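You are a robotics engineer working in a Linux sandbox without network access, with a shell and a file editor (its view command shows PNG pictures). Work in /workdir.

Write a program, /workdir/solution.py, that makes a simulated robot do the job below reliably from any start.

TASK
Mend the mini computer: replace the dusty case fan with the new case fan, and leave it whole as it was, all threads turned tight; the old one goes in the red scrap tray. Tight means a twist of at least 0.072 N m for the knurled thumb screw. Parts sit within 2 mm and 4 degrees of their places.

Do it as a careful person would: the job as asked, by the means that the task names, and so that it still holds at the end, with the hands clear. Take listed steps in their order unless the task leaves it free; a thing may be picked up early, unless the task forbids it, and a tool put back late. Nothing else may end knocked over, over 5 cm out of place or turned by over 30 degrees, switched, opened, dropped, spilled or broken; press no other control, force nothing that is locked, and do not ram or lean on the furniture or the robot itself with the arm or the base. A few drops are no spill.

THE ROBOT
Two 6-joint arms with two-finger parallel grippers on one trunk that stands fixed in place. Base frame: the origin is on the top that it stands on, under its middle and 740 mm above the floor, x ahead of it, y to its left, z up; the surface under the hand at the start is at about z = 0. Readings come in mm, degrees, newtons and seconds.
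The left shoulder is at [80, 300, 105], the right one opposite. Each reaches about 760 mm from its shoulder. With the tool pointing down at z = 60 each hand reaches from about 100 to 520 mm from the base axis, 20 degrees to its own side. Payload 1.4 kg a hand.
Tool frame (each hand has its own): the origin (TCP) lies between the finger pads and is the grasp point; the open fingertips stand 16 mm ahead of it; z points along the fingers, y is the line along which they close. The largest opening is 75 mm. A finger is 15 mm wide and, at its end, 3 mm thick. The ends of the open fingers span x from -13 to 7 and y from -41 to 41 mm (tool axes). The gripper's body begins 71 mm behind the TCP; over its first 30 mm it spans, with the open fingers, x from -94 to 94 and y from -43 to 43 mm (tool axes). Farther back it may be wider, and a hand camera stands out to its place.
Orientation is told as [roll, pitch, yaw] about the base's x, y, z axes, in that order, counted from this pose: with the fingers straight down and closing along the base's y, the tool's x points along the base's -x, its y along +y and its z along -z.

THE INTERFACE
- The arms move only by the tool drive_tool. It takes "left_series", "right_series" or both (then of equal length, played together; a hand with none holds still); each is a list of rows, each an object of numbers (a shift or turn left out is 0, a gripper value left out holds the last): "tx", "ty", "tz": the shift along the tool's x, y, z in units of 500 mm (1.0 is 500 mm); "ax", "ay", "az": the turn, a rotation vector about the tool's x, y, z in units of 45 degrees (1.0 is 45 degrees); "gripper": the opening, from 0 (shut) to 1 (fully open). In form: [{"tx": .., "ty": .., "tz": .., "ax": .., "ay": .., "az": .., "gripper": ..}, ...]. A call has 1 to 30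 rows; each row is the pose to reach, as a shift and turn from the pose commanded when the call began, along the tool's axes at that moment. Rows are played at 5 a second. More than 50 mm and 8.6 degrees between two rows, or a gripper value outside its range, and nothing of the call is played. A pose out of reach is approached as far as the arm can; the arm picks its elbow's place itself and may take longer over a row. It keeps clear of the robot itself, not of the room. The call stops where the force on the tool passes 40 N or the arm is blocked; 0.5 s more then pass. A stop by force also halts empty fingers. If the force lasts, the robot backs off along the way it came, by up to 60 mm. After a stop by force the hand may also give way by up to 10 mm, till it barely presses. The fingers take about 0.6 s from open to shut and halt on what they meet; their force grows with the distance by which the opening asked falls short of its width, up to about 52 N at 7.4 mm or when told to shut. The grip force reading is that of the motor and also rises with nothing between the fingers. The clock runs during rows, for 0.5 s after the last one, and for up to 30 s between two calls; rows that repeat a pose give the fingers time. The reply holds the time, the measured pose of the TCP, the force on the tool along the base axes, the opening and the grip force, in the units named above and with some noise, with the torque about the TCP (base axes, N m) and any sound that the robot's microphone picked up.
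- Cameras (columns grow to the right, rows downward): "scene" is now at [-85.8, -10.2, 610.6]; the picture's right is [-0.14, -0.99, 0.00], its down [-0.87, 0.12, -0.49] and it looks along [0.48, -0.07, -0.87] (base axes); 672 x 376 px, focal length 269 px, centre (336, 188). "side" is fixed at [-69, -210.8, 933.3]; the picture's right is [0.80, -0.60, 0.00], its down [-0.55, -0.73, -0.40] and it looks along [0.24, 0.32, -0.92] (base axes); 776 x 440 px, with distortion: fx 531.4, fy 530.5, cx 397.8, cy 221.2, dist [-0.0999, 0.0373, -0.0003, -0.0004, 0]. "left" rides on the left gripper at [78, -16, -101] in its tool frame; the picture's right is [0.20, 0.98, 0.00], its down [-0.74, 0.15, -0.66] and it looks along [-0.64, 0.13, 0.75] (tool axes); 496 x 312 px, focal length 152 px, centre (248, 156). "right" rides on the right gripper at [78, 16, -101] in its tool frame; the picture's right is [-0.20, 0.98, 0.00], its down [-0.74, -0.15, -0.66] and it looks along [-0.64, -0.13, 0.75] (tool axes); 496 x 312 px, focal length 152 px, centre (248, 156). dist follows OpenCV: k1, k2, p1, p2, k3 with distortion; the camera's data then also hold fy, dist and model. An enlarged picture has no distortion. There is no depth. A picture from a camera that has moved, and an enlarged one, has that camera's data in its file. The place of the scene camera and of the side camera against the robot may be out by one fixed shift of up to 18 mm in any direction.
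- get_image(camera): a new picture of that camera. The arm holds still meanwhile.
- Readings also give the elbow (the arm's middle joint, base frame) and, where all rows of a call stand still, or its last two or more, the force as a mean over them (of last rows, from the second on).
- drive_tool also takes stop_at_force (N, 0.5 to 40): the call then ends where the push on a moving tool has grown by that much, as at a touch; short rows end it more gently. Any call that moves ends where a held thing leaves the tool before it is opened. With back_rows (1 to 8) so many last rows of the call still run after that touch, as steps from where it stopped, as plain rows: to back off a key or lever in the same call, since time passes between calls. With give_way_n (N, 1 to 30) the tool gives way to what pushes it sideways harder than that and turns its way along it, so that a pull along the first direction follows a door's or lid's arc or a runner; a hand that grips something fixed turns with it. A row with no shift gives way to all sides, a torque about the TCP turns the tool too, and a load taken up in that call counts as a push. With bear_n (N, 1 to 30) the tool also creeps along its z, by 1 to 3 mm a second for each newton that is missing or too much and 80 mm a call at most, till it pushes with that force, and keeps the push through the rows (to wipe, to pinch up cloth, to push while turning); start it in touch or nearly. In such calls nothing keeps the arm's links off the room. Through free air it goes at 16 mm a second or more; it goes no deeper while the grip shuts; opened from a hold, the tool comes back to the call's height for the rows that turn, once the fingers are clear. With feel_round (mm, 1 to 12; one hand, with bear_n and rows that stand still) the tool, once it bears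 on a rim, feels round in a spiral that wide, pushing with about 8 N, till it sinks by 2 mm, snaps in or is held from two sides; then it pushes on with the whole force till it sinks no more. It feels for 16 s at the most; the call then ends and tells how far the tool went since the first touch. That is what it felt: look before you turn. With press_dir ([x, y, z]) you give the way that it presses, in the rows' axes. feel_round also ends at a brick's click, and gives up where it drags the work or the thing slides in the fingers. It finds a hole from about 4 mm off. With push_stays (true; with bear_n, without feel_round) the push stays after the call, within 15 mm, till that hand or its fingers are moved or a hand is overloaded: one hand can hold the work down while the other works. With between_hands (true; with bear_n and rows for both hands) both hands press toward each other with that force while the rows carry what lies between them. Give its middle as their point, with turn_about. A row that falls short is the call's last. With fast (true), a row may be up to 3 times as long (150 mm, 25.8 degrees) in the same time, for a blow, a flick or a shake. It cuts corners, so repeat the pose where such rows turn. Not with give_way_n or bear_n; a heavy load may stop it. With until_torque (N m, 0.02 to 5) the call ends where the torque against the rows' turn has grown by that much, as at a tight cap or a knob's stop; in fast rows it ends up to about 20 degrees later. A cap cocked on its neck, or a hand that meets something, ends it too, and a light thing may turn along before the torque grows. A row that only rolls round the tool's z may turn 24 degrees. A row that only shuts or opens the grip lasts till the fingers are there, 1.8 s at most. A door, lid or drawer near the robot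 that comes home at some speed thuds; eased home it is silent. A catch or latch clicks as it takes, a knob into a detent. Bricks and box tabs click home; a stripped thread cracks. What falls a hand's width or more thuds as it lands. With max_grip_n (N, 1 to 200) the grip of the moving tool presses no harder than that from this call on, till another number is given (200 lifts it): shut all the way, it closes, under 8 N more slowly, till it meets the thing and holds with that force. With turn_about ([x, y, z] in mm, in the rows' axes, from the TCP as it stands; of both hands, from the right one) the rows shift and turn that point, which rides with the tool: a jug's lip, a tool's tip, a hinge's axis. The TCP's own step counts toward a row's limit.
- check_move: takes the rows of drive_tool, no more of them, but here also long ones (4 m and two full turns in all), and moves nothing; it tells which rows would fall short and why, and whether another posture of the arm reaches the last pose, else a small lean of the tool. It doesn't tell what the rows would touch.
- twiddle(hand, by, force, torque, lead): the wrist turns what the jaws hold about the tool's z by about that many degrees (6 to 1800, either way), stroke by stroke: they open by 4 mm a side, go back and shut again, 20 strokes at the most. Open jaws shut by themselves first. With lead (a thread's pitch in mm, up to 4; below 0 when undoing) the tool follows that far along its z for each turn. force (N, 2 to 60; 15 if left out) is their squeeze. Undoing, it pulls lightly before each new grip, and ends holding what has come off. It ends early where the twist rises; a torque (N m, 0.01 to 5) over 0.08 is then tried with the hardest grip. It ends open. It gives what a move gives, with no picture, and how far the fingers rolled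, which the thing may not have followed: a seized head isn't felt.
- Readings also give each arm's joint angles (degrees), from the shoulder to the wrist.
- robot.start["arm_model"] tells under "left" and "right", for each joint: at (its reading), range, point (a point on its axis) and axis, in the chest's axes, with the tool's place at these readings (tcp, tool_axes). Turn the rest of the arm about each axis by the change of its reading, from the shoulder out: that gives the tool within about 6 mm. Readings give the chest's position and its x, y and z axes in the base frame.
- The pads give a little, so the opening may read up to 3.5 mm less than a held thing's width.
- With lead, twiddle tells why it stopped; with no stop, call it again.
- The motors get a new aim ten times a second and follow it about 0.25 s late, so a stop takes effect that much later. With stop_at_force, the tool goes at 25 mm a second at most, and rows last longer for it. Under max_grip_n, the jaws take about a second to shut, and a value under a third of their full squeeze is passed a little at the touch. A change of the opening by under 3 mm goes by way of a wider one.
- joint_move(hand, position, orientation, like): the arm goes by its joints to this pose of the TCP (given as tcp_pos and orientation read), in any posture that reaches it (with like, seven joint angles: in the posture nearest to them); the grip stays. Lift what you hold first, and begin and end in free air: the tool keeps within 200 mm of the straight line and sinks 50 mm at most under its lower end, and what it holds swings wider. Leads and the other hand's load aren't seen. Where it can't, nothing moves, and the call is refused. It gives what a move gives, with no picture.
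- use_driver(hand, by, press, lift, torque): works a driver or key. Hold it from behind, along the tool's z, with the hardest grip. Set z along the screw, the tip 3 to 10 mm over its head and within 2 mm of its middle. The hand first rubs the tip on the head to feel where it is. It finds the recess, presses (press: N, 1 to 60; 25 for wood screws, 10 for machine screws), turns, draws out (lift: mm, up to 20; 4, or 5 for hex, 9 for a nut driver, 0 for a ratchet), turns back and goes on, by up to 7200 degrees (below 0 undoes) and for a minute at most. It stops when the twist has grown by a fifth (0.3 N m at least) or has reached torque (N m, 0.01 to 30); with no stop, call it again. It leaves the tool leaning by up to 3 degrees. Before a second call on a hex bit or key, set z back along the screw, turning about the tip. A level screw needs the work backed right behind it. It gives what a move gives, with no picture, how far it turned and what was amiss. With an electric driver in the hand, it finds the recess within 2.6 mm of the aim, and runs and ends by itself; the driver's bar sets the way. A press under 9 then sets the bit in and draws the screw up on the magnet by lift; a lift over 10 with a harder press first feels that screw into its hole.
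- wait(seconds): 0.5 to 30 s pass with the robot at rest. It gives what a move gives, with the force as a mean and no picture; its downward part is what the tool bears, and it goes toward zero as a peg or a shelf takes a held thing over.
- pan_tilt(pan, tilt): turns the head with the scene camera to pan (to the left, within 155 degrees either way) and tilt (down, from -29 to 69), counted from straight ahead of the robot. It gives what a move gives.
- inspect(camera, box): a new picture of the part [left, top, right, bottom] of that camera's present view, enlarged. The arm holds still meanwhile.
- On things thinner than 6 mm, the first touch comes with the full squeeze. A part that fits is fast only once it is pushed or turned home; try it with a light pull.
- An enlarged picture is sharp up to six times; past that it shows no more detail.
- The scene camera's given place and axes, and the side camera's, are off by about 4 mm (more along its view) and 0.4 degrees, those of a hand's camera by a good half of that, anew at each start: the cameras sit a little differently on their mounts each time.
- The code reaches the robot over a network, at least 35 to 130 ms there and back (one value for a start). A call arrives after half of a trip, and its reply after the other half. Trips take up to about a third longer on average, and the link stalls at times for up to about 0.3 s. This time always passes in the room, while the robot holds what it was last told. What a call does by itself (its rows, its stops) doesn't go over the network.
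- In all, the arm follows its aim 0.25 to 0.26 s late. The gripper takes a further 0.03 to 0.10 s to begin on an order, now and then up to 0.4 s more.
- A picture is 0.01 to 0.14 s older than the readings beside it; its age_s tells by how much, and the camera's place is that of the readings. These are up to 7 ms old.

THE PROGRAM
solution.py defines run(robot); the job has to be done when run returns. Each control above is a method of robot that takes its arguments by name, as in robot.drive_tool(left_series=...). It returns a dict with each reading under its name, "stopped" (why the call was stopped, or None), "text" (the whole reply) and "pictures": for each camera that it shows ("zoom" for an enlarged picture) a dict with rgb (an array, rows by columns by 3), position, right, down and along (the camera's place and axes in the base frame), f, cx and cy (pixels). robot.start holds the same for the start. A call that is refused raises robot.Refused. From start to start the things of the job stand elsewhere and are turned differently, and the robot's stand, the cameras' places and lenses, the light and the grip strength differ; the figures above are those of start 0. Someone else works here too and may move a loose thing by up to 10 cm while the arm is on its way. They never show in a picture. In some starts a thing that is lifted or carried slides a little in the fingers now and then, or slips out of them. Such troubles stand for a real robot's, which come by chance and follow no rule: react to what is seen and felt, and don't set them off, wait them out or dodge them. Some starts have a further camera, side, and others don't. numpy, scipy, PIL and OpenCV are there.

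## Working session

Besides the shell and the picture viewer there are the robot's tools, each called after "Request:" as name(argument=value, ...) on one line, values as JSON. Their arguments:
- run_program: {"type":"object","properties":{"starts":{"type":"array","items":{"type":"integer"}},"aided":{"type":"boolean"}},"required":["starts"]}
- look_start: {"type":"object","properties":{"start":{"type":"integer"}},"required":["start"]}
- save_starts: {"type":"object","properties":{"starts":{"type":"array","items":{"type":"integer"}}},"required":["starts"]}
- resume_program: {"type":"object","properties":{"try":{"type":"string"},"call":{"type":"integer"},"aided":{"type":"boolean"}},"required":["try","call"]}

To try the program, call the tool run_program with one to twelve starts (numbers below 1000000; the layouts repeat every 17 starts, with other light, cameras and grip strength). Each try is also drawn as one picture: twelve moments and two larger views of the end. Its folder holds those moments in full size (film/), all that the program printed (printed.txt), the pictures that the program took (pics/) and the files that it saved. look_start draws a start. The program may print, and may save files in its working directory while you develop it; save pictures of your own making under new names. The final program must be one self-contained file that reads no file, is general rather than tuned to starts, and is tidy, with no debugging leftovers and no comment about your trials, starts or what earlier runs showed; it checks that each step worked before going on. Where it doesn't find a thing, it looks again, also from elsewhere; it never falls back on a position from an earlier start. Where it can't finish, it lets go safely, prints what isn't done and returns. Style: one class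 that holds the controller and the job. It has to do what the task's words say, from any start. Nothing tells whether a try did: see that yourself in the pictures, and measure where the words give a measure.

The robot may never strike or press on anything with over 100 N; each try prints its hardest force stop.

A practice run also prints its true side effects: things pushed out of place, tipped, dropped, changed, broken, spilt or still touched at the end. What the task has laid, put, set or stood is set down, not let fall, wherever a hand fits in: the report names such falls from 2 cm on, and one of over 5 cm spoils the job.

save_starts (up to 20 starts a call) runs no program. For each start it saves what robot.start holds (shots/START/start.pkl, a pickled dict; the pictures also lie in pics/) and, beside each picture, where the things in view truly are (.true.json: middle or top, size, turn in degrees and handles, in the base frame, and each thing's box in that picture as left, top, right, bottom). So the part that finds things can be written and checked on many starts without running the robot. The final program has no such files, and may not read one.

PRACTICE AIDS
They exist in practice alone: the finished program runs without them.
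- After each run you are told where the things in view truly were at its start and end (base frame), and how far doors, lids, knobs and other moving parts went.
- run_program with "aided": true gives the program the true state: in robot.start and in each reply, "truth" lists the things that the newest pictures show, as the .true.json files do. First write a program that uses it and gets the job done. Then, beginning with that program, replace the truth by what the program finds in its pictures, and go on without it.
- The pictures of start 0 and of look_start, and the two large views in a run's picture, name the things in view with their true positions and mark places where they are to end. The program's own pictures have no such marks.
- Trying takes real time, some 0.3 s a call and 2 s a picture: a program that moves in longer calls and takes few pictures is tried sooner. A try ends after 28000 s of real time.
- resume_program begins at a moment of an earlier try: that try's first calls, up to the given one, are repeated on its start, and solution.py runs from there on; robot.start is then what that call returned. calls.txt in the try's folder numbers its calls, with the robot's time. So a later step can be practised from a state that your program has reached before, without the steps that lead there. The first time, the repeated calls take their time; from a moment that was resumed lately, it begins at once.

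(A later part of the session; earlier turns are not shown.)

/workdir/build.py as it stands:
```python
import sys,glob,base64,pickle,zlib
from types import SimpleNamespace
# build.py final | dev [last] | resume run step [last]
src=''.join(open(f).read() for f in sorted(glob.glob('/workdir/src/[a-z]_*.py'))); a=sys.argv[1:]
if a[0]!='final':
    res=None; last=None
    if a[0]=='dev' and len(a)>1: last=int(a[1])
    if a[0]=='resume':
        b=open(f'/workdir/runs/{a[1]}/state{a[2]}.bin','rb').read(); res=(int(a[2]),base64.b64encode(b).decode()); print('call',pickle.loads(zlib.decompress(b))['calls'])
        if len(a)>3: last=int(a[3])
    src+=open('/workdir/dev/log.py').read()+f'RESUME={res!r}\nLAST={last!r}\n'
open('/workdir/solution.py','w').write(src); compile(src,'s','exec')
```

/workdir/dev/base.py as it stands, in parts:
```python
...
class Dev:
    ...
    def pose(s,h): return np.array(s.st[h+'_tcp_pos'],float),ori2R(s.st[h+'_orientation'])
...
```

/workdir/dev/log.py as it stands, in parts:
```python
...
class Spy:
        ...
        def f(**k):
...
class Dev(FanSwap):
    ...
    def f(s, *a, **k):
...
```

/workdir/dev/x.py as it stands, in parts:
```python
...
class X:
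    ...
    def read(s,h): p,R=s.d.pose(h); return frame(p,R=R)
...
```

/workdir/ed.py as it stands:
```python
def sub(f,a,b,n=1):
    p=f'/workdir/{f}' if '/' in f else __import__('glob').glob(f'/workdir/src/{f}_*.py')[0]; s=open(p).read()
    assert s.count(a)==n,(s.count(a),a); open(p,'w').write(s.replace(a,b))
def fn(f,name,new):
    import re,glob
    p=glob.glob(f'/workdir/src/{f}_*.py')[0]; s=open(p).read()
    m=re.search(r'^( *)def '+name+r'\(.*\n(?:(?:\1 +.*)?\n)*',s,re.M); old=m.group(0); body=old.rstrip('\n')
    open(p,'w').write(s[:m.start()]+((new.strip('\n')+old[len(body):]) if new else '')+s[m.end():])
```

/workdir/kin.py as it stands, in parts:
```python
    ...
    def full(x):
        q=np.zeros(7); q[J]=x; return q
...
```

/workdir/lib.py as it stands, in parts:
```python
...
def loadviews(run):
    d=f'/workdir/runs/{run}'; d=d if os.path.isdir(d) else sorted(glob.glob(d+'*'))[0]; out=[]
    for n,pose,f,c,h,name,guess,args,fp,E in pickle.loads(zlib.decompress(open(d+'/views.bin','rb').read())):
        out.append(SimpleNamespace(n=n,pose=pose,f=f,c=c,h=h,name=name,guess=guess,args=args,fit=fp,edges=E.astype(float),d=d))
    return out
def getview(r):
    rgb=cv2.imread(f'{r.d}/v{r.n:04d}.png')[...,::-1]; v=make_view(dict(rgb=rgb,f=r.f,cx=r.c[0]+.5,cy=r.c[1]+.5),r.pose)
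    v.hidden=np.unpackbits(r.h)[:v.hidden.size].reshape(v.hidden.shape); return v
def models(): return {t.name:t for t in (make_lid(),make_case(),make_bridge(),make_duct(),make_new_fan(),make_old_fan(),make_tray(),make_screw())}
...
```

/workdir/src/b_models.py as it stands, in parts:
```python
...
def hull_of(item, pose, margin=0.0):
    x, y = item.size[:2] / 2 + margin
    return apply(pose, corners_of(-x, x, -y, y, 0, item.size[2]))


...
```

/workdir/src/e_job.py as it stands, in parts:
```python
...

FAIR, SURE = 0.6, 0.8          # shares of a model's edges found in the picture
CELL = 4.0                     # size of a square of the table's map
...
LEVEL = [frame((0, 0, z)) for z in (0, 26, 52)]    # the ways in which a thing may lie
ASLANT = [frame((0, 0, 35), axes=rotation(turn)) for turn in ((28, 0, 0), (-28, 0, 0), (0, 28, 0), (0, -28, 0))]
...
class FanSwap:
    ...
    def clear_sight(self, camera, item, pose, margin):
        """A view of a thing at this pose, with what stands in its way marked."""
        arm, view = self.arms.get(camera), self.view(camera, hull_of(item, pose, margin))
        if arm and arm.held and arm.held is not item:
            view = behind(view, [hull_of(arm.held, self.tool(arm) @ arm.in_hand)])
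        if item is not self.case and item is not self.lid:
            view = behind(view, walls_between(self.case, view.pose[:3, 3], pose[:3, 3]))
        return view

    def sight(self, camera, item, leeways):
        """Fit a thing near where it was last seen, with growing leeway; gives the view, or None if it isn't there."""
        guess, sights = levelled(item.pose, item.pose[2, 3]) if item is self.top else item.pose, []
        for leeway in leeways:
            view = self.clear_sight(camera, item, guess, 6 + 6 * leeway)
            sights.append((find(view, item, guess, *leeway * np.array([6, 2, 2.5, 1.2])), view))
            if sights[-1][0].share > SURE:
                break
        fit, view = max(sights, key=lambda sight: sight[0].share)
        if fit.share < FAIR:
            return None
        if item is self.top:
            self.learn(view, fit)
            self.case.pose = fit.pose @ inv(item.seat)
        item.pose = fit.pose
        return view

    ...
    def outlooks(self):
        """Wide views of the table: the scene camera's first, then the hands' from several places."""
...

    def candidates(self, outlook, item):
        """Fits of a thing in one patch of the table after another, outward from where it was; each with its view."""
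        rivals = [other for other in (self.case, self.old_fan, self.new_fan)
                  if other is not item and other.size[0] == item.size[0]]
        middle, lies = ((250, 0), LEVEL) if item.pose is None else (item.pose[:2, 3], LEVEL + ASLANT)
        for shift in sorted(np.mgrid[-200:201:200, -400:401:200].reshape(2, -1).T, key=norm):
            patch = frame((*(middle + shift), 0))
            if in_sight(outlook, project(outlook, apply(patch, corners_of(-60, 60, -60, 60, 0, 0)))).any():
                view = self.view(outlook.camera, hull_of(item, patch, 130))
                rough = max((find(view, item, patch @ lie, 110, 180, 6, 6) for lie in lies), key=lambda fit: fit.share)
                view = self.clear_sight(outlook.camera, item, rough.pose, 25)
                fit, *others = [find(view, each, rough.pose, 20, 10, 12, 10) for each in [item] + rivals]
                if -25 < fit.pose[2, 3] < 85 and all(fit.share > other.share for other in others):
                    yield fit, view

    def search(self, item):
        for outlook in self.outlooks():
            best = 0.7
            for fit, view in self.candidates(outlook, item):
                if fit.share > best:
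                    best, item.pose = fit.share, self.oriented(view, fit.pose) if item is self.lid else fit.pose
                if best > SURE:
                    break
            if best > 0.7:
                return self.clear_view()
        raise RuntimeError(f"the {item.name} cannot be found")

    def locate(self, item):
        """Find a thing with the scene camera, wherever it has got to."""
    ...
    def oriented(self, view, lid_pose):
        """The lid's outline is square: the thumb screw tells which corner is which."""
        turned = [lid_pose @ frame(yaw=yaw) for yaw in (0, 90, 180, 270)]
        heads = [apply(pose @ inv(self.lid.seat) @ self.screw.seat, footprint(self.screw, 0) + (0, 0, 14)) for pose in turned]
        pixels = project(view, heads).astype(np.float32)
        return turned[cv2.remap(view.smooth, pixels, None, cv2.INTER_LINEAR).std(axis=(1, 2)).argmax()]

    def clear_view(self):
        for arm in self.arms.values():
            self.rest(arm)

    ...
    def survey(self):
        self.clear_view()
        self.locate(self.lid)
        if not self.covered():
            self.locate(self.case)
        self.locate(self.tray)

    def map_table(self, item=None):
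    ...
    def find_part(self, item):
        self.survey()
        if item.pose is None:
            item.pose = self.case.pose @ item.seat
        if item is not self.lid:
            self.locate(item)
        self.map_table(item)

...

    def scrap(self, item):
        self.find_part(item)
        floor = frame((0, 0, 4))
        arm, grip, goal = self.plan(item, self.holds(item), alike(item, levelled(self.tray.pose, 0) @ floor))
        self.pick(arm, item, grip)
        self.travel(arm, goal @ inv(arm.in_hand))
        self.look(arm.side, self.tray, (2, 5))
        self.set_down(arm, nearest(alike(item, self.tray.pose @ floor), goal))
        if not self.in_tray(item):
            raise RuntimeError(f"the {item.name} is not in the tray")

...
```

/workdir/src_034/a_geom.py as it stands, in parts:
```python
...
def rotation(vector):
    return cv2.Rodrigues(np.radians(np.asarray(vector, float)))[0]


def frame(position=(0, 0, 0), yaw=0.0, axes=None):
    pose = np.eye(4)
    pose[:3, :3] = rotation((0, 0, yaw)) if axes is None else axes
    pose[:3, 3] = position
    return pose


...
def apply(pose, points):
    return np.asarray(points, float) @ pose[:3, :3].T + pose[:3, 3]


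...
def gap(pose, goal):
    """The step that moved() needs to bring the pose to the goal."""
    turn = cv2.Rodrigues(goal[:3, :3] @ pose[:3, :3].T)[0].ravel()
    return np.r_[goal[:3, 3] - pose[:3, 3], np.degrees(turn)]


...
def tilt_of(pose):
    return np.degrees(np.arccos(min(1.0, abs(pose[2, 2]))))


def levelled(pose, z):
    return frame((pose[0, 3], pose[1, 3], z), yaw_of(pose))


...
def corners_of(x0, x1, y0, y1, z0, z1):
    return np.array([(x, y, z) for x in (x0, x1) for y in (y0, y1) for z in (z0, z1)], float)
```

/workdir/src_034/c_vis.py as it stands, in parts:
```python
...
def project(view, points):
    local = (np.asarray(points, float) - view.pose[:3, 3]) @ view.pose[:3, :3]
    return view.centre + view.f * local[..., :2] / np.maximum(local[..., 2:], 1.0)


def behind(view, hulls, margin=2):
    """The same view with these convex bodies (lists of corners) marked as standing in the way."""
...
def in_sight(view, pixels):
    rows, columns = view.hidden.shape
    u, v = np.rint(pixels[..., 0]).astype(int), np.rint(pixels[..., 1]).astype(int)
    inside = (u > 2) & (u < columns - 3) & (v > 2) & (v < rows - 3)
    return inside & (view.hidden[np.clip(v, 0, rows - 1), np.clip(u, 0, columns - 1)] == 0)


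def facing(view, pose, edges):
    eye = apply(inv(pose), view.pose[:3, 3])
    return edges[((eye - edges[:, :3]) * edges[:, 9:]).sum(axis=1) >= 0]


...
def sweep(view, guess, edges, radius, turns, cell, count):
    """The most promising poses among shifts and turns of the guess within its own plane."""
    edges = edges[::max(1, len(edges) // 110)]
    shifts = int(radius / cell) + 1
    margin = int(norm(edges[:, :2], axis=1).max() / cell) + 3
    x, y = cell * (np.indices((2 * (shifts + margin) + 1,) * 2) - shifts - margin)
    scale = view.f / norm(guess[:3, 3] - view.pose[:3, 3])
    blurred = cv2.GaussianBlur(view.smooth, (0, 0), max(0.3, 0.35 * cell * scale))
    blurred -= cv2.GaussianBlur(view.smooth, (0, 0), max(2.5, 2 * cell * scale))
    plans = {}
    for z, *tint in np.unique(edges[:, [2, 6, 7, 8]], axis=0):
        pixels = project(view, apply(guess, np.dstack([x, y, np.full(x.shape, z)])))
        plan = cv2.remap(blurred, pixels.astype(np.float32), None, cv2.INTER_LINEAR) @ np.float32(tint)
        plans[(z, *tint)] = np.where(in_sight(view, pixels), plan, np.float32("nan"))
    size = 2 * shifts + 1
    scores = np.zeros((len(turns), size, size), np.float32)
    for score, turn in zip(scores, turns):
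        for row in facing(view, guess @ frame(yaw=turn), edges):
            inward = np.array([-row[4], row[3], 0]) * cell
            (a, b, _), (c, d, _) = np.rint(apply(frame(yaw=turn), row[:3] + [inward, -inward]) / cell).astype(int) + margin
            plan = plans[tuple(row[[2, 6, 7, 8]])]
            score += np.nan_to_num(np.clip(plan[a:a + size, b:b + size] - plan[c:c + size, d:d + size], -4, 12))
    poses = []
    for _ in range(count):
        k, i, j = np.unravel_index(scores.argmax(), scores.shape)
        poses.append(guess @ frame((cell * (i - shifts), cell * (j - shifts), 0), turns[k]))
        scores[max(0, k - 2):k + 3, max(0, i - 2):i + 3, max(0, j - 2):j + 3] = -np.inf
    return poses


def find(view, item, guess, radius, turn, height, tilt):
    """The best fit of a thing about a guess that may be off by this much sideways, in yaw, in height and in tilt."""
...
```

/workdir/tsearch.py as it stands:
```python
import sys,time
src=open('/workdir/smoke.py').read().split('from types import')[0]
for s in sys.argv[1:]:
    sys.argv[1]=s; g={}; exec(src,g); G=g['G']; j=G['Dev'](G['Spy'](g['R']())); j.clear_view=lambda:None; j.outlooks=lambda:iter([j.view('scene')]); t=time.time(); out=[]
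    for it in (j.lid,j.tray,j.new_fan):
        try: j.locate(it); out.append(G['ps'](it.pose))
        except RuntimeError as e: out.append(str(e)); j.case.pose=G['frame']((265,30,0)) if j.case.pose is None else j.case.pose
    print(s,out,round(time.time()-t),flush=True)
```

```bash
cd /workdir && cp -r src src_036 && cat ed.py && cat > t15.py <<'E'
from lib import *
import time,sys,random
M=models(); R=loadviews('036_start48/'); random.seed(1)
sel=[r for r in R if r.args[0]<100]; sel=random.sample(sel,25)+random.sample([r for r in R if r.args[0]>100],6)
t=0
for r in sel:
    v=getview(r); t0=time.process_time(); f=find(v,M[r.name],r.guess,*r.args); dt=time.process_time()-t0; t+=dt
    print(r.n,r.name,int(r.args[0]),f'{f.share:.2f} d={norm(gap(f.pose,r.fit)):.2f} {dt:.2f}s',end=' | ')
print('\ntotal',t)
E
python t15.py
python - <<'E'
from ed import *
s=open('/workdir/src/c_vis.py').read()
a=s.index('    plans = {}\n'); b=s.index('    poses = []\n    for _ in range(count)')
s=s[:a]+'''    kinds, kind_of = np.unique(edges[:, [2, 6, 7, 8]], axis=0, return_inverse=True)
    plans = []
    for z, *tint in kinds:
        pixels = project(view, apply(guess, np.dstack([x, y, np.full(x.shape, z)])))
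        plan = cv2.remap(blurred, pixels.astype(np.float32), None, cv2.INTER_LINEAR) @ np.float32(tint)
        plans.append(np.where(in_sight(view, pixels), plan, np.float32("nan")))
    windows = np.lib.stride_tricks.sliding_window_view(plans, (2 * shifts + 1,) * 2, axis=(1, 2))
    scores = np.zeros((len(turns), *windows.shape[3:]))
    for score, turn in zip(scores, turns):
        rows = facing(view, guess @ frame(yaw=turn), np.c_[edges, kind_of])
        inward = cell * np.cross((0, 0, 1), rows[:, 3:6])
        at = np.rint(apply(frame(yaw=turn), rows[:, :3] + [inward, -inward]) / cell).astype(int) + margin
        inner, outer = windows[rows[:, 12].astype(int), at[..., 0], at[..., 1]]
        score += cv2.patchNaNs(inner - outer).clip(-4, 12).sum(axis=0)
'''+s[b:]
s=s.replace("edges[:, 9:]).sum","edges[:, 9:12]).sum")
open('/workdir/src/c_vis.py','w').write(s)
E
python t15.py
```

```text
def sub(f,a,b,n=1):
    p=f'/workdir/{f}' if '/' in f else __import__('glob').glob(f'/workdir/src/{f}_*.py')[0]; s=open(p).read()
    assert s.count(a)==n,(s.count(a),a); open(p,'w').write(s.replace(a,b))
def fn(f,name,new):
    import re,glob
    p=glob.glob(f'/workdir/src/{f}_*.py')[0]; s=open(p).read()
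    m=re.search(r'^( *)def '+name+r'\(.*\n(?:(?:\1 +.*)?\n)*',s,re.M); old=m.group(0); body=old.rstrip('\n')
    open(p,'w').write(s[:m.start()]+((new.strip('\n')+old[len(body):]) if new else '')+s[m.end():])
121 lid 6 0.97 d=0.00 0.49s | 606 new fan 6 0.91 d=0.00 0.54s | 824 scrap tray 9 0.99 d=0.00 0.26s | 803 computer 6 0.93 d=0.00 0.27s | 760 lid 9 0.98 d=0.00 0.47s | 44 lid 12 0.88 d=0.00 0.56s | 275 computer 9 0.96 d=0.00 0.34s | 96 lid 6 0.97 d=0.00 0.40s | 540 dusty fan 20 0.21 d=0.00 0.66s | 755 air duct 6 0.97 d=0.00 0.28s | 530 new fan 20 0.40 d=0.00 0.73s | 534 dusty fan 20 0.52 d=0.00 0.78s | 669 air duct 6 0.98 d=0.00 0.25s | 467 computer 9 0.96 d=0.00 0.37s | 791 drive bridge 6 0.93 d=0.00 0.37s | 213 lid 6 0.92 d=0.00 0.46s | 65 scrap tray 9 0.99 d=0.00 0.25s | 538 dusty fan 20 0.45 d=0.00 0.77s | 32 dusty fan 20 0.57 d=0.00 0.78s | 866 thumb screw 8 0.87 d=0.00 0.31s | 819 drive bridge 6 0.91 d=0.00 0.37s | 469 new fan 9 0.98 d=0.00 0.57s | 524 dusty fan 20 0.69 d=0.00 0.75s | 624 new fan 6 0.74 d=0.00 0.52s | 891 thumb screw 8 0.94 d=0.00 0.35s | 20 lid 110 0.41 d=0.00 3.88s | 547 new fan 110 0.23 d=0.00 0.88s | 535 new fan 110 0.33 d=0.00 0.90s | 531 new fan 110 0.45 d=0.00 0.94s | 523 new fan 110 0.68 d=0.00 0.91s | 539 new fan 110 0.26 d=0.00 0.91s | 
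total 20.325165878
121 lid 6 0.97 d=0.00 0.37s | 606 new fan 6 0.91 d=0.00 0.38s | 824 scrap tray 9 0.99 d=0.00 0.19s | 803 computer 6 0.93 d=0.00 0.24s | 760 lid 9 0.98 d=0.00 0.50s | 44 lid 12 0.88 d=0.00 0.58s | 275 computer 9 0.96 d=0.00 0.31s | 96 lid 6 0.97 d=0.00 0.38s | 540 dusty fan 20 0.21 d=0.00 0.62s | 755 air duct 6 0.97 d=0.00 0.19s | 530 new fan 20 0.40 d=0.00 0.66s | 534 dusty fan 20 0.52 d=0.00 0.67s | 669 air duct 6 0.98 d=0.00 0.19s | 467 computer 9 0.96 d=0.00 0.28s | 791 drive bridge 6 0.93 d=0.00 0.33s | 213 lid 6 0.92 d=0.00 0.31s | 65 scrap tray 9 0.99 d=0.00 0.15s | 538 dusty fan 20 0.45 d=0.00 0.50s | 32 dusty fan 20 0.57 d=0.00 0.52s | 866 thumb screw 8 0.87 d=0.00 0.23s | 819 drive bridge 6 0.91 d=0.00 0.27s | 469 new fan 9 0.98 d=0.00 0.30s | 524 dusty fan 20 0.69 d=0.00 0.53s | 624 new fan 6 0.74 d=0.00 0.31s | 891 thumb screw 8 0.94 d=0.00 0.20s | 20 lid 110 0.41 d=0.00 1.04s | 547 new fan 110 0.23 d=0.00 0.63s | 535 new fan 110 0.33 d=0.00 0.70s | 531 new fan 110 0.45 d=0.00 0.72s | 523 new fan 110 0.68 d=0.00 0.71s | 539 new fan 110 0.26 d=0.00 0.71s | 
total 13.713321190000002
```

```bash
cd /workdir && for d in runs/02[0-9]_* runs/03[0-6]_*; do f=$d/log.txt; [ -f $f ] || continue; awk -v d=$(basename $d) '/STEP/{st=$0; sub(/.*STEP/,"",st)} /PICK|LET_GO|SET_DOWN|LOWER|INSERT|CLOSE_LID/{ph=$3; pc=$1} /!!/ && /left the tool|has left|leaves/{print d, st, ph, $1-pc, $4,$5,$6,$7,$8,$9}' $f; done | cut -c1-160; ls runs | cut -c1-3 | uniq -c | awk '{printf "%s:%s ",$2,$1}'; cat dev/exp_drop.py
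```

```text
020_start11  7 fit the air duct PICK 16 l 24 [187.6, -22.5, 109.2] F
020_start11  7 fit the air duct PICK 19 l 23 [234.5, 54.3, 108.0] F
024_start12  7 fit the air duct PICK 16 l 30 [202.9, 55.1, 89.9] F
024_start12  7 fit the air duct PICK 22 r 16 [260.4, 41.5, 92.1] F
034_start12  3 take out the drive bridge PICK 18 l 18 [274.7, 73.1, 98.5] F
036_start40  3 take out the drive bridge LOWER 3 r 4 {'stop_at_force': 22} [128.3, -94.1,
036_start40  9 fit the lid CLOSE_LID 9 r 29 [294.1, -198.2, 106.4] F
036_start42  9 fit the lid PICK 16 r 30 [291.7, -275.6, 99.0] F
002:1 003:1 004:3 005:1 006:1 007:1 008:1 009:1 010:1 011:1 012:1 013:1 014:2 015:2 016:1 017:1 018:1 019:2 020:6 021:6 022:1 023:1 024:6 025:1 026:1 027:1 028:1 029:1 030:1 031:1 032:12 033:1 034:12 035:1 036:12 
# ---- dev: let go of things on the way, to practise the recovery
import random
DROP=dict(p=0.4,count={},rng=None)
_travel=Dev.travel
def _dtravel(s,arm,goal):
    if DROP['rng'] is None: DROP['rng']=random.Random(str(s.robot.start['left_tcp_pos'])+SEED)
    R=DROP['rng']; key=(arm.held and arm.held.name, D.step)
    if arm.held and DROP['count'].get(key,0)<1 and R.random()<PD.get(arm.held.name,0.4):
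        DROP['count'][key]=1
        way=s.way(arm,s.tool(arm),goal,arm.held,arm.in_hand); poses=filled([s.tool(arm),way[0]]+way,24,7.5)
        k=R.randrange(1,len(poses)); aims,_,_=s.aims_for(arm,poses[:k+2]); aims=filled([arm.aim]+aims,48,8.4)
        while len(aims)>28:
            s.play(arm,rows_for(arm.aim,aims[:20])); arm.aim=aims[19]; aims=aims[20:]
        rows=rows_for(arm.aim,aims); rows[max(0,len(rows)-3)]['gripper']=(arm.held.width+3)/75
        s.play(arm,rows); arm.aim=aims[-1]
        s.play(arm,[{'gripper':0.0}]*2)
        s.robot.get_image(camera='scene'); log('DROPPED',arm.held.name,k,len(poses)); truth()
        raise RuntimeError('test drop '+arm.held.name)
    DROP['count'][key]=1
    return _travel(s,arm,goal)
Dev.travel=_dtravel
PD={'lid':0.15,'dusty fan':0.55,'new fan':0.55,'air duct':0.45,'drive bridge':0.45}
```

View /workdir/pics/m1.png

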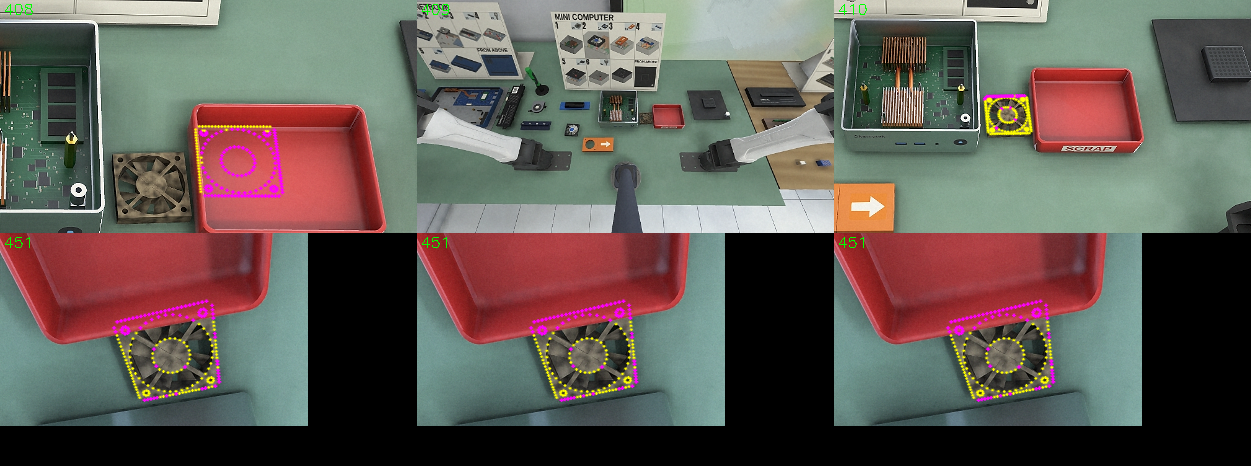

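```bash
cd /workdir && python - <<'E'
from ed import *
fn('b','walls_between','''
def walls_between(box, eye, point):
    """Those walls of an open box that stand between an eye and a point."""
    for yaw in (0, 90, 180, 270):
        side, (x, y, z) = box.pose @ frame(yaw=yaw), abs(rotation((0, 0, yaw)) @ box.size) * (0.5, 0.5, 1)
        if np.prod(apply(inv(side), [eye, point])[:, 0] - (x - 1)) < 0:
            yield apply(side, corners_of(x - 2.5, x, 3 - y, y - 3, 0, z))
''')
sub('e','''        if item is not self.case and item is not self.lid:
            view = behind(view, walls_between(self.case, view.pose[:3, 3], pose[:3, 3]))
        return view
''','''        for box in (self.case, self.tray):
            if box.pose is not None and item is not box and item is not self.lid:
                view = behind(view, walls_between(box, view.pose[:3, 3], pose[:3, 3]))
        return view
''')
fn('e','candidates','''
    def candidates(self, outlook, item):
        """Fits of a thing in one patch of the table after another, outward from where it was; each with its view."""
        rivals = [other for other in (self.case, self.old_fan, self.new_fan)
                  if other is not item and other.size[0] == item.size[0]]
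        middle, upright = (250, 0) if item.pose is None else item.pose[:2, 3], item.pose is None or not item.grips
        for shift in sorted(np.mgrid[-200:201:200, -400:401:200].reshape(2, -1).T, key=norm):
            patch = frame((*(middle + shift), 0))
            if in_sight(outlook, project(outlook, apply(patch, corners_of(-60, 60, -60, 60, 0, 0)))).any():
                view = self.view(outlook.camera, hull_of(item, patch, 130))
                lies = LEVEL if upright or shift.any() else LEVEL + ASLANT
                rough = max((find(view, item, patch @ lie, 110, 180, 6, 6) for lie in lies), key=lambda fit: fit.share)
                view = self.clear_sight(outlook.camera, item, rough.pose, 25)
                fit, *others = [find(view, each, rough.pose, 20, 10, 12, 10) for each in [item] + rivals]
                likely = -25 < fit.pose[2, 3] < 85 and tilt_of(fit.pose) < (12 if upright else 60)
                if likely and all(fit.share > other.share for other in others):
                    yield fit, view
''')
fn('e','search','''
    def search(self, item):
        for outlook in self.outlooks():
            best = LIKELY
            for fit, view in self.candidates(outlook, item):
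                if fit.share > best:
                    best, item.pose = fit.share, self.oriented(view, fit.pose) if item is self.lid else fit.pose
                if best > SURE:
                    break
            if best > LIKELY:
                return self.clear_view()
        raise RuntimeError(f"the {item.name} cannot be found")
''')
sub('e','FAIR, SURE = 0.6, 0.8          # shares','FAIR, LIKELY, SURE = 0.6, 0.7, 0.8    # shares')
sub('e','''            self.locate(self.case)
        self.locate(self.tray)
''','''            self.locate(self.case)
''')
sub('e','''        self.survey()
        if item.pose is None:
''','''        self.survey()
        self.sight("scene", self.tray, (1.5, 4, 18))
        if item.pose is None:
''')
sub('e','''    def scrap(self, item):
        self.find_part(item)
''','''    def scrap(self, item):
        self.clear_view()
        self.locate(self.tray)
        self.find_part(item)
''')
sub('e','''        self.survey()
        self.locate(self.old_fan)
''','''        self.survey()
        self.locate(self.tray)
        self.locate(self.old_fan)
''')
sub('e','''        self.survey()
        self.locate(self.new_fan)
''','''        self.survey()
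        self.locate(self.tray)
        self.locate(self.new_fan)
''')
E
grep -h "scrap tray" runs/036_start36/log.txt | head -8 | sed -E 's/ +/ /g'; grep -h -B1 -A3 "MOVED" runs/03[24]*/log.txt | head; for f in runs/03[246]*/log.txt; do grep TRUTH $f | grep -o "tray\[[^]]*\]y[-0-9]*" | uniq | tr '\n' ' ' | cut -c1-120; echo; done | awk 'NF>1'; ls shots | tr '\n' ' '
```

```text
 18 38 SEARCH scrap tray 
 20 38 fit 20 scene scrap tray r110 share 0.56 hits 66/236 (252.7,-116.3,-0.6 y-1.6 t1.9) d [ 2.7 -116.3 -0.6 -1. 1.7 -1.6] 1.0s
 20 38 fit 20 scene scrap tray r110 share 0.57 hits 67/236 (239.9,-109.7,19.3 y-3.0 t7.8) d [ -10.1 -109.7 -6.7 -2.9 7.2 -3.2] 1.1s
 20 38 fit 20 scene scrap tray r110 share 0.61 hits 72/236 (224.9,-109.6,48.0 y94.0 t29.3) d [ -25.1 -109.6 -4. 10.3 -31.5 94.9] 1.2s
 21 38 fit 21 scene scrap tray r20 share 0.84 hits 99/236 (249.1,-128.8,-11.5 y90.6 t6.1) d [ 24.3 -19.2 -59.4 -22.5 8.4 -7.1] 0.4s
 57 174 fit 57 scene scrap tray r9 share 0.81 hits 96/236 (253.4,-126.2,-12.1 y89.7 t5.8) d [ 4.3 2.6 -0.7 -1.9 -0.5 -1.1] 0.3s
 131 395 fit 131 scene scrap tray r9 share 0.81 hits 95/236 (253.7,-126.2,-11.8 y89.4 t5.5) d [ 0.3 -0. 0.4 -0.7 0.2 -0.3] 0.2s
 161 474 fit 161 scene scrap tray r9 share 0.81 hits 95/236 (253.7,-126.3,-11.5 y89.4 t5.4) d [-0. -0.1 0.3 -0.1 0.1 -0. ] 0.3s
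tray[240, -170, 15]y-90 
tray[240, -170, 15]y-90 
tray[238, -120, 15]y-1 
tray[240, -170, 15]y-90 
tray[240, -270, 15]y-90 
tray[240, -220, 15]y-90 
tray[240, -70, 15]y-90 
tray[240, -120, 15]y-90 
tray[240, -170, 15]y-90 
tray[240, -170, 15]y-90 
tray[240, -170, 15]y-90 tray[235, -404, 15]y-96 
tray[240, -170, 15]y-90 
tray[240, -170, 15]y-90 
tray[238, -120, 15]y-1 
tray[240, -170, 15]y-90 
tray[240, -220, 15]y-90 
tray[240, -70, 15]y-90 
tray[240, -120, 15]y-90 
tray[240, -170, 15]y-90 tray[238, -176, 15]y-90 
tray[240, -170, 15]y-90 
tray[240, -170, 15]y-90 
tray[240, -270, 15]y-90 
tray[190, -220, 15]y-90 
tray[165, -176, 15]y91 tray[165, -176, 15]y90 
tray[240, -170, 15]y-90 tray[240, -171, 15]y-90 
tray[240, -170, 15]y-90 
tray[238, -120, 15]y-1 
tray[240, -170, 15]y-90 
tray[240, -170, 15]y-90 
tray[240, -270, 15]y-90 
tray[240, -220, 15]y-90 
tray[240, -70, 15]y-90 
tray[240, -120, 15]y-90 tray[239, -119, 15]y-90 
tray[240, -170, 15]y-90 
tray[190, -220, 15]y-90 
tray[165, -176, 15]y91 
0 1 10 11 12 13 14 15 16 2 3 4 5 6 7 8 9 
```

```bash
cd /workdir && f=$(grep -l "tray\[235, -404" runs/03*/log.txt); echo $f; grep -n -m1 "tray\[235, -404" $f | cut -c1-60; n=$(grep -m1 "tray\[235, -404" $f | awk '{print $1}'); ./L $(basename $(dirname $f))/ $((n-45)) $((n+2)) | grep -v learn | cut -c1-170; cat $(dirname $f)/printed.txt
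```

```text
runs/032_start28/log.txt
260: 169    405   TRUTH new[137, 56, 5]y31; lid[293, -286, 7
 126 352 stroke -> [None,-0.05]
 126 352 TRUTH new[137,56,5]y31; lid[265,30,63]y-90; screw[206,-29,66]y89; compu[265,30,29]y-90; tray[240,-170,15]y-90
 126 352 SURVEY 
 129 364 fit 129 scene lid r9 share 0.80 hits 360/648 (269.3,25.8,51.9 y-1.2 t0.6) d [-0. 0.3 -0.5 -0.1 -0.6 0.1] 0.4s
 130 364 fit 130 scene lid r24 share 0.84 hits 381/648 (269.3,25.8,51.9 y-1.2 t0.5) d [-0. 0.3 -0.4 -0.1 -0.4 0.1] 0.6s
 131 364 fit 131 scene scrap tray r9 share 0.99 hits 117/236 (232.0,-172.1,7.3 y-1.5 t3.9) d [-0.6 0. 0.1 0. 0.3 -0.1] 0.2s
 132 364 fit 132 scene lid r6 share 0.78 hits 353/648 (269.3,25.8,52.0 y-1.2 t0.6) d [0. 0. 0.1 0. -0.2 0.] 0.4s
 133 364 fit 133 scene lid r18 share 0.83 hits 374/648 (269.2,25.8,52.0 y-1.2 t0.4) d [-0.1 0. 0.1 0. -0.1 0.] 0.6s
 133 364 screw_rise -> 5.89
 133 364 TRUTH new[137,56,5]y31; lid[265,30,63]y-90; screw[206,-29,66]y89
 133 364 STEP 2 take off the lid
 133 364 SET_ASIDE lid 
 133 364 SURVEY 
 134 364 fit 134 scene lid r9 share 0.80 hits 361/648 (269.2,25.8,52.0 y-1.2 t0.4) d [0. -0. -0.1 -0. -0.1 -0.] 0.4s
 135 364 fit 135 scene lid r24 share 0.85 hits 384/648 (269.3,25.8,51.7 y-1.2 t0.3) d [0.1 -0. -0.3 -0. 0. -0.] 0.8s
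 136 364 fit 136 scene scrap tray r9 share 0.99 hits 117/236 (231.9,-172.1,7.3 y-1.5 t4.0) d [-0.1 0. 0.1 -0. 0.1 -0.] 0.2s
 139 364 check left hand would fall short: row 6,7 (row 6: joint 6 at its end (1 is at the shoulder); short by 150.0 mm and 6.0 degrees; no clear posture reaches the last
 141 364 check left hand would fall short: row 6,7 (row 6: joint 6 at its end (1 is at the shoulder); short by 151.0 mm and 20.0 degrees; no clear posture reaches the las
 143 364 check left hand would fall short: row 6,7 (row 6: joint 6 at its end (1 is at the shoulder); short by 139.0 mm and 15.0 degrees; no clear posture reaches the las
 153 364 plan -> [right,(0.0,0.0,28.0 y-0.0 t0.0),(296.0,-360.0,0.0 y-0.0 t0.0)]
 153 364 PICK right lid (0.0,0.0,28.0 y-0.0 t0.0) 
 158 386 fit 158 right lid r12 share 0.97 hits 408/648 (269.8,26.0,52.2 y-1.2 t0.3) d [0.5 0.2 0.4 0.2 0.6 -0.] 0.6s
 159 388 glide miss [0.1 -0.1 -0.9 -0.1 -0. -0.]
 160 388 fit 160 right lid r6 share 0.97 hits 403/648 (269.5,26.2,51.8 y-1.2 t0.2) d [-0.2 -0.1 -0.2 -0.1 -0. 0.] 0.3s
 163 393 feel miss [-0.2 -0. -1.4 -0.1 0.1 -0.]
 166 397 feel miss [-0.8 0.7 -0.8 0. -0. 0.3]
 167 397 fit 167 right lid r6 share 0.96 hits 393/648 (270.5,27.8,63.0 y-1.0 t6.4) d [1.8 0.9 0.9 0.7 -6.6 -0.1] 0.3s
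 167 397 TRUTH new[137,56,5]y31; lid[265,31,73]y-90t7; screw[206,-29,66]y89; compu[265,30,29]y-90; tray[240,-170,15]y-90
 169 405 RAISED set_aside RuntimeError('the right arm did not arrive: it fell short')
 169 405 TRUTH new[137,56,5]y31; lid[293,-286,79]y-96t14; screw[229,-336,65]y79t15; compu[294,-276,45]y-96t15; tray[235,-404,15]y-96
 170 406 . r 7 [294.3,-294.1,89.7] F [0.4,6.0,9.1] Tz 0.33 o 48.3 !! stops so far: 1,the hardest at 60 N stopped in row 2 (right hand): the force on the tool passed its l
 171 407 . r 7 [293.7,-288.3,91.3] F [-0.5,3.0,14.2] Tz 0.4 o 48.3 !! stops so far: 2,the hardest at 60 N stopped in row 3 (right hand): the force on the tool passed its 
Trouble: the right arm did not arrive: it fell short.
Trouble: the right arm did not arrive: stopped in row 2 (right hand): the force on the tool passed its limit at 60 N (the readings are from after the stop); the commanded pose is now the measured one.
Trouble: the right arm did not arrive: stopped in row 3 (right hand): the force on the tool passed its limit at 47 N (the readings are from after the stop); the commanded pose is now the measured one.
Trouble: the right arm did not arrive: stopped in row 3 (right hand): the force on the tool passed its limit at 41 N (the readings are from after the stop); the commanded pose is now the measured one.
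Trouble: the computer cannot be found.
Trouble: the computer cannot be found.
Trouble: the computer cannot be found.
Trouble: the computer cannot be found.
Not done: take off the lid; take off the drive bridge; take off the air duct; put the dusty fan in the scrap tray; fit the new fan; fit the air duct; fit the drive bridge; fit the lid; tighten the thumb screw; look the work over.
```

```bash
cd /workdir && python - <<'E'
from ed import *
sub('e','self.sight("scene", self.tray, (1.5, 4, 18))','self.sight("scene", self.tray, (1.5, 4))')
sub('e','''        guess, sights = levelled(item.pose, item.pose[2, 3]) if item is self.top else item.pose, []
''','''        guess = levelled(item.pose, item.pose[2, 3]) if item is self.top or item is self.tray else item.pose
        sights = []
''')
fn('e','candidates','''
    def candidates(self, outlook, item):
        """Fits of a thing in one patch of the table after another, outward from where it was; each with its view."""
        rivals = [other for other in (self.case, self.old_fan, self.new_fan)
                  if other is not item and other.size[0] == item.size[0]]
        middle = (250, 0) if item.pose is None else item.pose[:2, 3]
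        fallen = item.pose is not None and bool(item.grips)
        for shift in sorted(np.mgrid[-200:201:200, -400:401:200].reshape(2, -1).T, key=norm):
            patch = frame((*(middle + shift), 0))
            if in_sight(outlook, project(outlook, apply(patch, corners_of(-60, 60, -60, 60, 0, 0)))).any():
                view = self.view(outlook.camera, hull_of(item, patch, 130))
                lies = LEVEL + ASLANT if fallen and not shift.any() else LEVEL if item.grips else LEVEL[:1]
                rough = max((find(view, item, patch @ lie, 110, 180, 6, 6) for lie in lies), key=lambda fit: fit.share)
                view = self.clear_sight(outlook.camera, item, rough.pose, 25)
                fit, *others = [find(view, each, rough.pose, 20, 10, 12, 10) for each in [item] + rivals]
                possible = -25 < fit.pose[2, 3] < 85 and tilt_of(fit.pose) < (60 if fallen else 12)
                if possible and all(fit.share > other.share for other in others):
                    yield fit, view
''')
E
cat smoke.py; python build.py dev; mkdir -p /tmp/w && cd /tmp/w && time python /workdir/tsearch.py 0 1 2 3 4 5 6 7 8 > /tmp/ts1.txt 2>&1 &
sleep 3; mkdir -p /tmp/w2 && cd /tmp/w2 && time python /workdir/tsearch.py 9 10 11 12 13 14 15 16; sleep 20; cat /tmp/ts1.txt
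```

```text
import pickle,runpy,os,numpy as np,cv2
os.makedirs('/tmp/smoke',exist_ok=True); os.chdir('/tmp/smoke')
G={}; exec(compile(open('/workdir/solution.py').read(),'/workdir/solution.py','exec'),G); from scipy.spatial.transform import Rotation as Rot
class R:
    class Refused(Exception): pass
    def __init__(s): s.start=pickle.load(open('/workdir/shots/'+__import__('sys').argv[1]+'/start.pkl','rb')); s.st=dict(s.start); s.arms={h:G['make_arm'](s.start,h) for h in('left','right')}
    def drive_tool(s,**k):
        h='left' if 'left_series' in k else 'right'; a=s.arms[h]; base=a.aim; assert len(k[h+'_series'])<=30
        for w in k[h+'_series']:
            T=base@G['frame']([500*w.get(x,0) for x in('tx','ty','tz')],axes=G['rotation']([45*w.get(x,0) for x in('ax','ay','az')])); g=G['gap'](a.aim,T)
            assert np.linalg.norm(g[:3])<50 and np.linalg.norm(g[3:])<8.6,g
            a.aim=T; a.links=G['solve'](a,T,a.links)
        s.st[h+'_tcp_pos']=T[:3,3].round(1).tolist(); s.st[h+'_orientation']=Rot.from_matrix((T@G['DOWN'])[:3,:3]).as_euler('xyz',degrees=True).tolist(); s.st[h+'_joint angles']=np.insert(a.links,2,0).tolist(); return dict(s.st)
    def check_move(s,**k): return {'text':'ok'}
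    def inspect(s,camera,box):
        p=dict(s.start['pictures'][camera]); H,W=p['rgb'].shape[:2]; k=W/(box[2]-box[0])
        p.update(rgb=cv2.warpAffine(p['rgb'],np.array([[k,0,-k*box[0]+(k-1)/2],[0,k,-k*box[1]+(k-1)/2]]),(W,H)),f=p['f']*k,cx=(p['cx']-box[0])*k,cy=(p['cy']-box[1])*k); return {'pictures':{'zoom':p}}

from types import SimpleNamespace as NS
Dev=G['Dev']; Dev.wake=lambda s,a: s.rest(a); Dev.grips=lambda s,a,i: True
G['find']=lambda v,it,g,*a: NS(pose=g,share=1,hits=100,doubt=np.eye(6)*.01)
import json,glob,sys
T={t['name']:t for f in glob.glob(f'/workdir/shots/{sys.argv[1]}/**/*.true.json',recursive=True) for t in (lambda j: j if isinstance(j,list) else j['things'])(json.load(open(f)))}
def search(s,it):
    t=T[{'lid':'mini computer','scrap tray':'red scrap tray','new fan':'new case fan'}[it.name]]; it.pose=G['frame']((*t['centre'][:2],52*(it.name=='lid')),t['yaw']+90)
Dev.search=search; Dev.seated=lambda s,i,h=0: max(s.misfit(i))<6
rises=iter([0,5,5,5,0,0]); sr=Dev.screw_rise; Dev.screw_rise=lambda s:next(rises); G['TIGHT']=-1
import signal; signal.alarm(200); G["run"](R())
Traceback (most recent call last):
  File "/workdir/solution.py", line 1367, in f
    try: r = g(s, *a, **k)
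             ~^^^^^^^^^^^^
  File "/workdir/solution.py", line 786, in search
    raise RuntimeError(f"the {item.name} cannot be found")
RuntimeError: the scrap tray cannot be found

During handling of the above exception, another exception occurred:

Traceback (most recent call last):
  File "/workdir/tsearch.py", line 6, in <module>
    try: j.locate(it); out.append(G['ps'](it.pose))
         ~~~~~~~~^^^^
  File "/workdir/solution.py", line 791, in locate
    self.search(item)
    ~~~~~~~~~~~^^^^^^
  File "/workdir/solution.py", line 1372, in f
    if D.lost >= 2: raise KeyboardInterrupt
                    ^^^^^^^^^^^^^^^^^^^^^^^
KeyboardInterrupt
real	1m20.009s
user	1m10.433s
sys	0m2.459s
Traceback (most recent call last):
  File "/workdir/solution.py", line 1367, in f
    try: r = g(s, *a, **k)
             ~^^^^^^^^^^^^
  File "/workdir/solution.py", line 786, in search
    raise RuntimeError(f"the {item.name} cannot be found")
RuntimeError: the scrap tray cannot be found

During handling of the above exception, another exception occurred:

Traceback (most recent call last):
  File "/workdir/tsearch.py", line 6, in <module>
    try: j.locate(it); out.append(G['ps'](it.pose))
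         ~~~~~~~~^^^^
  File "/workdir/solution.py", line 791, in locate
    self.search(item)
    ~~~~~~~~~~~^^^^^^
  File "/workdir/solution.py", line 1372, in f
    if D.lost >= 2: raise KeyboardInterrupt
                    ^^^^^^^^^^^^^^^^^^^^^^^
KeyboardInterrupt

real	1m19.207s
user	2m22.369s
sys	0m4.853s
```

```bash
cd /workdir && for f in runs/03[46]*/log.txt; do echo -n "$(basename $(dirname $f)) "; awk '/STEP 1 /{exit} /scrap tray r110/{a[n++%3]=$9" "$12" "$13" "$14} /scrap tray r20/{l=a[0]" -> "$9" "$12" "$13" "$14} END{printf "%s ", l}' $f; grep -m1 -o "tray\[[^]]*\]y[-0-9]*" $f; done
```

```text
034_start12 share 99/236 (237.1,-167.0,4.7 y-0.7 -> share 117/236 (235.4,-165.6,7.4 y-0.3 tray[240, -170, 15]y-90
034_start19 share 73/236 (260.4,-114.0,-0.9 y-1.0 -> share 106/236 (255.3,-125.8,-9.0 y89.9 tray[238, -120, 15]y-1
034_start21 share 96/236 (245.5,-164.8,4.1 y-0.2 -> share 117/236 (243.9,-163.5,6.4 y-0.0 tray[240, -170, 15]y-90
034_start23 share 107/236 (251.4,-223.8,-9.6 y2.1 -> share 117/236 (242.2,-217.1,4.4 y-0.2 tray[240, -220, 15]y-90
034_start24 share 115/236 (231.5,-72.4,8.6 y-0.0 -> share 116/236 (231.5,-72.3,8.4 y-0.1 tray[240, -70, 15]y-90
034_start25 share 69/236 (237.6,-118.6,1.5 y-0.7 -> share 113/236 (234.1,-128.0,7.1 y-0.4 tray[240, -120, 15]y-90
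034_start26 share 102/236 (238.0,-179.9,-8.5 y1.7 -> share 117/236 (229.5,-174.1,5.0 y-0.7 tray[240, -170, 15]y-90
034_start28 share 96/236 (250.5,-163.8,-7.3 y1.2 -> share 117/236 (242.1,-158.3,4.9 y-0.1 tray[240, -170, 15]y-90
034_start29 share 98/236 (245.4,-187.2,-9.0 y1.9 -> share 117/236 (236.8,-180.6,4.8 y-0.7 tray[240, -170, 15]y-90
034_start30 share 113/236 (237.4,-267.7,2.1 y0.0 -> share 116/236 (236.4,-266.6,3.5 y0.3 tray[240, -270, 15]y-90
034_start31 share 95/236 (184.6,-232.1,1.1 y-0.7 -> share 117/236 (182.9,-230.3,4.1 y-0.5 tray[190, -220, 15]y-90
034_start32 share 106/236 (171.2,-185.2,-3.1 y3.2 -> share 100/236 (166.5,-181.8,4.6 y0.4 tray[165, -176, 15]y91
036_start34 share 103/236 (243.4,-175.4,-8.8 y1.9 -> share 117/236 (234.6,-169.8,5.0 y-0.2 tray[240, -170, 15]y-90
036_start35 share 94/236 (235.1,-159.5,3.7 y-0.5 -> share 117/236 (233.7,-158.2,6.2 y-0.3 tray[240, -170, 15]y-90
036_start36 share 66/236 (252.7,-116.3,-0.6 y-1.6 -> share 99/236 (249.1,-128.8,-11.5 y90.6 tray[238, -120, 15]y-1
036_start37 share 112/236 (239.7,-172.5,-7.3 y1.5 -> share 116/236 (230.6,-166.6,6.6 y-0.3 tray[240, -170, 15]y-90
036_start38 share 116/236 (227.8,-167.6,4.0 y-0.6 -> share 107/236 (232.9,-169.7,-3.9 y0.8 tray[240, -170, 15]y-90
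036_start39 share 109/236 (249.2,-272.6,1.1 y-0.3 -> share 117/236 (247.8,-271.1,3.2 y-0.0 tray[240, -270, 15]y-90
036_start40 share 94/236 (245.4,-220.3,0.5 y-0.0 -> share 116/236 (242.8,-218.2,4.3 y0.3 tray[240, -220, 15]y-90
036_start41 share 116/236 (237.7,-59.2,10.2 y-0.3 -> share 116/236 (238.0,-59.2,9.5 y-0.2 tray[240, -70, 15]y-90
036_start42 share 69/236 (244.7,-111.7,1.0 y0.3 -> share 110/236 (246.4,-123.2,-1.6 y0.8 tray[240, -120, 15]y-90
036_start43 share 102/236 (246.1,-183.0,-3.8 y1.1 -> share 116/236 (239.5,-178.7,6.4 y0.2 tray[240, -170, 15]y-90
036_start48 share 105/236 (189.4,-218.9,-6.6 y3.2 -> share 117/236 (182.4,-213.1,4.8 y0.3 tray[190, -220, 15]y-90
036_start49 share 110/236 (157.3,-174.8,-4.0 y0.6 -> share 95/236 (156.7,-174.9,-1.2 y0.4 tray[165, -176, 15]y91
```

```bash
cd /workdir && python - <<'E'
from ed import *
sub('e','LEVEL + ASLANT if fallen and not shift.any() else LEVEL if item.grips else LEVEL[:1]','LEVEL + ASLANT if fallen and not shift.any() else LEVEL')
E
awk 'length>120{print FILENAME": "length": "$0}' src/*.py; python -m pyflakes --version; python -m flake8 --version; python -m pycodestyle --version
```

```text
src/b_models.py: 122:     looks = [[far, outline(-75, 75, -75, 75, z, tint, 1, step=3)] for z, tint in ((6, (-0.3, -1, -0.3)), (8, (1, -1, 1)))]
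src/b_models.py: 122:         rings = [[(x, side * (opening / 2 + y), z) for x in (back, 6) for y in (0, thick)] for z, back, thick in sections]
src/e_job.py: 122:         """What to command for these true poses, each joint led by its friction and play; and the last joints and lead."""
src/e_job.py: 121:         picture = self.robot.inspect(camera=camera, box=np.r_[middle - half, middle + half].tolist())["pictures"]["zoom"]
src/e_job.py: 126:         heads = [apply(pose @ inv(self.lid.seat) @ self.screw.seat, footprint(self.screw, 0) + (0, 0, 14)) for pose in turned]
src/e_job.py: 130:             bare |= behind(view, [hull_of(item, item.pose, 6)]).hidden > behind(view, [hull_of(self.case, self.case.pose)]).hidden
src/e_job.py: 125:             fit = max((refine(view, np.eye(4), edges, (3, 3, 3, 0.01, 0.01, 0.01), (14, 10, 7, 5, 3, 2, 2), frame((x, y, 0)))
src/e_job.py: 130:                 cost += self.crowding(item, goal @ grip) + max(pose[2, 3] - HOVER for pose in way + [at_height(goal, HOVER)]) / 20
src/e_job.py: 126:                 *((f"fit the {item.name}", self.build_in, item) for item in (self.new_fan, self.duct, self.bridge, self.lid)),
python3.13: No module named pyflakes
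python3.13: No module named flake8
python3.13: No module named pycodestyle
```

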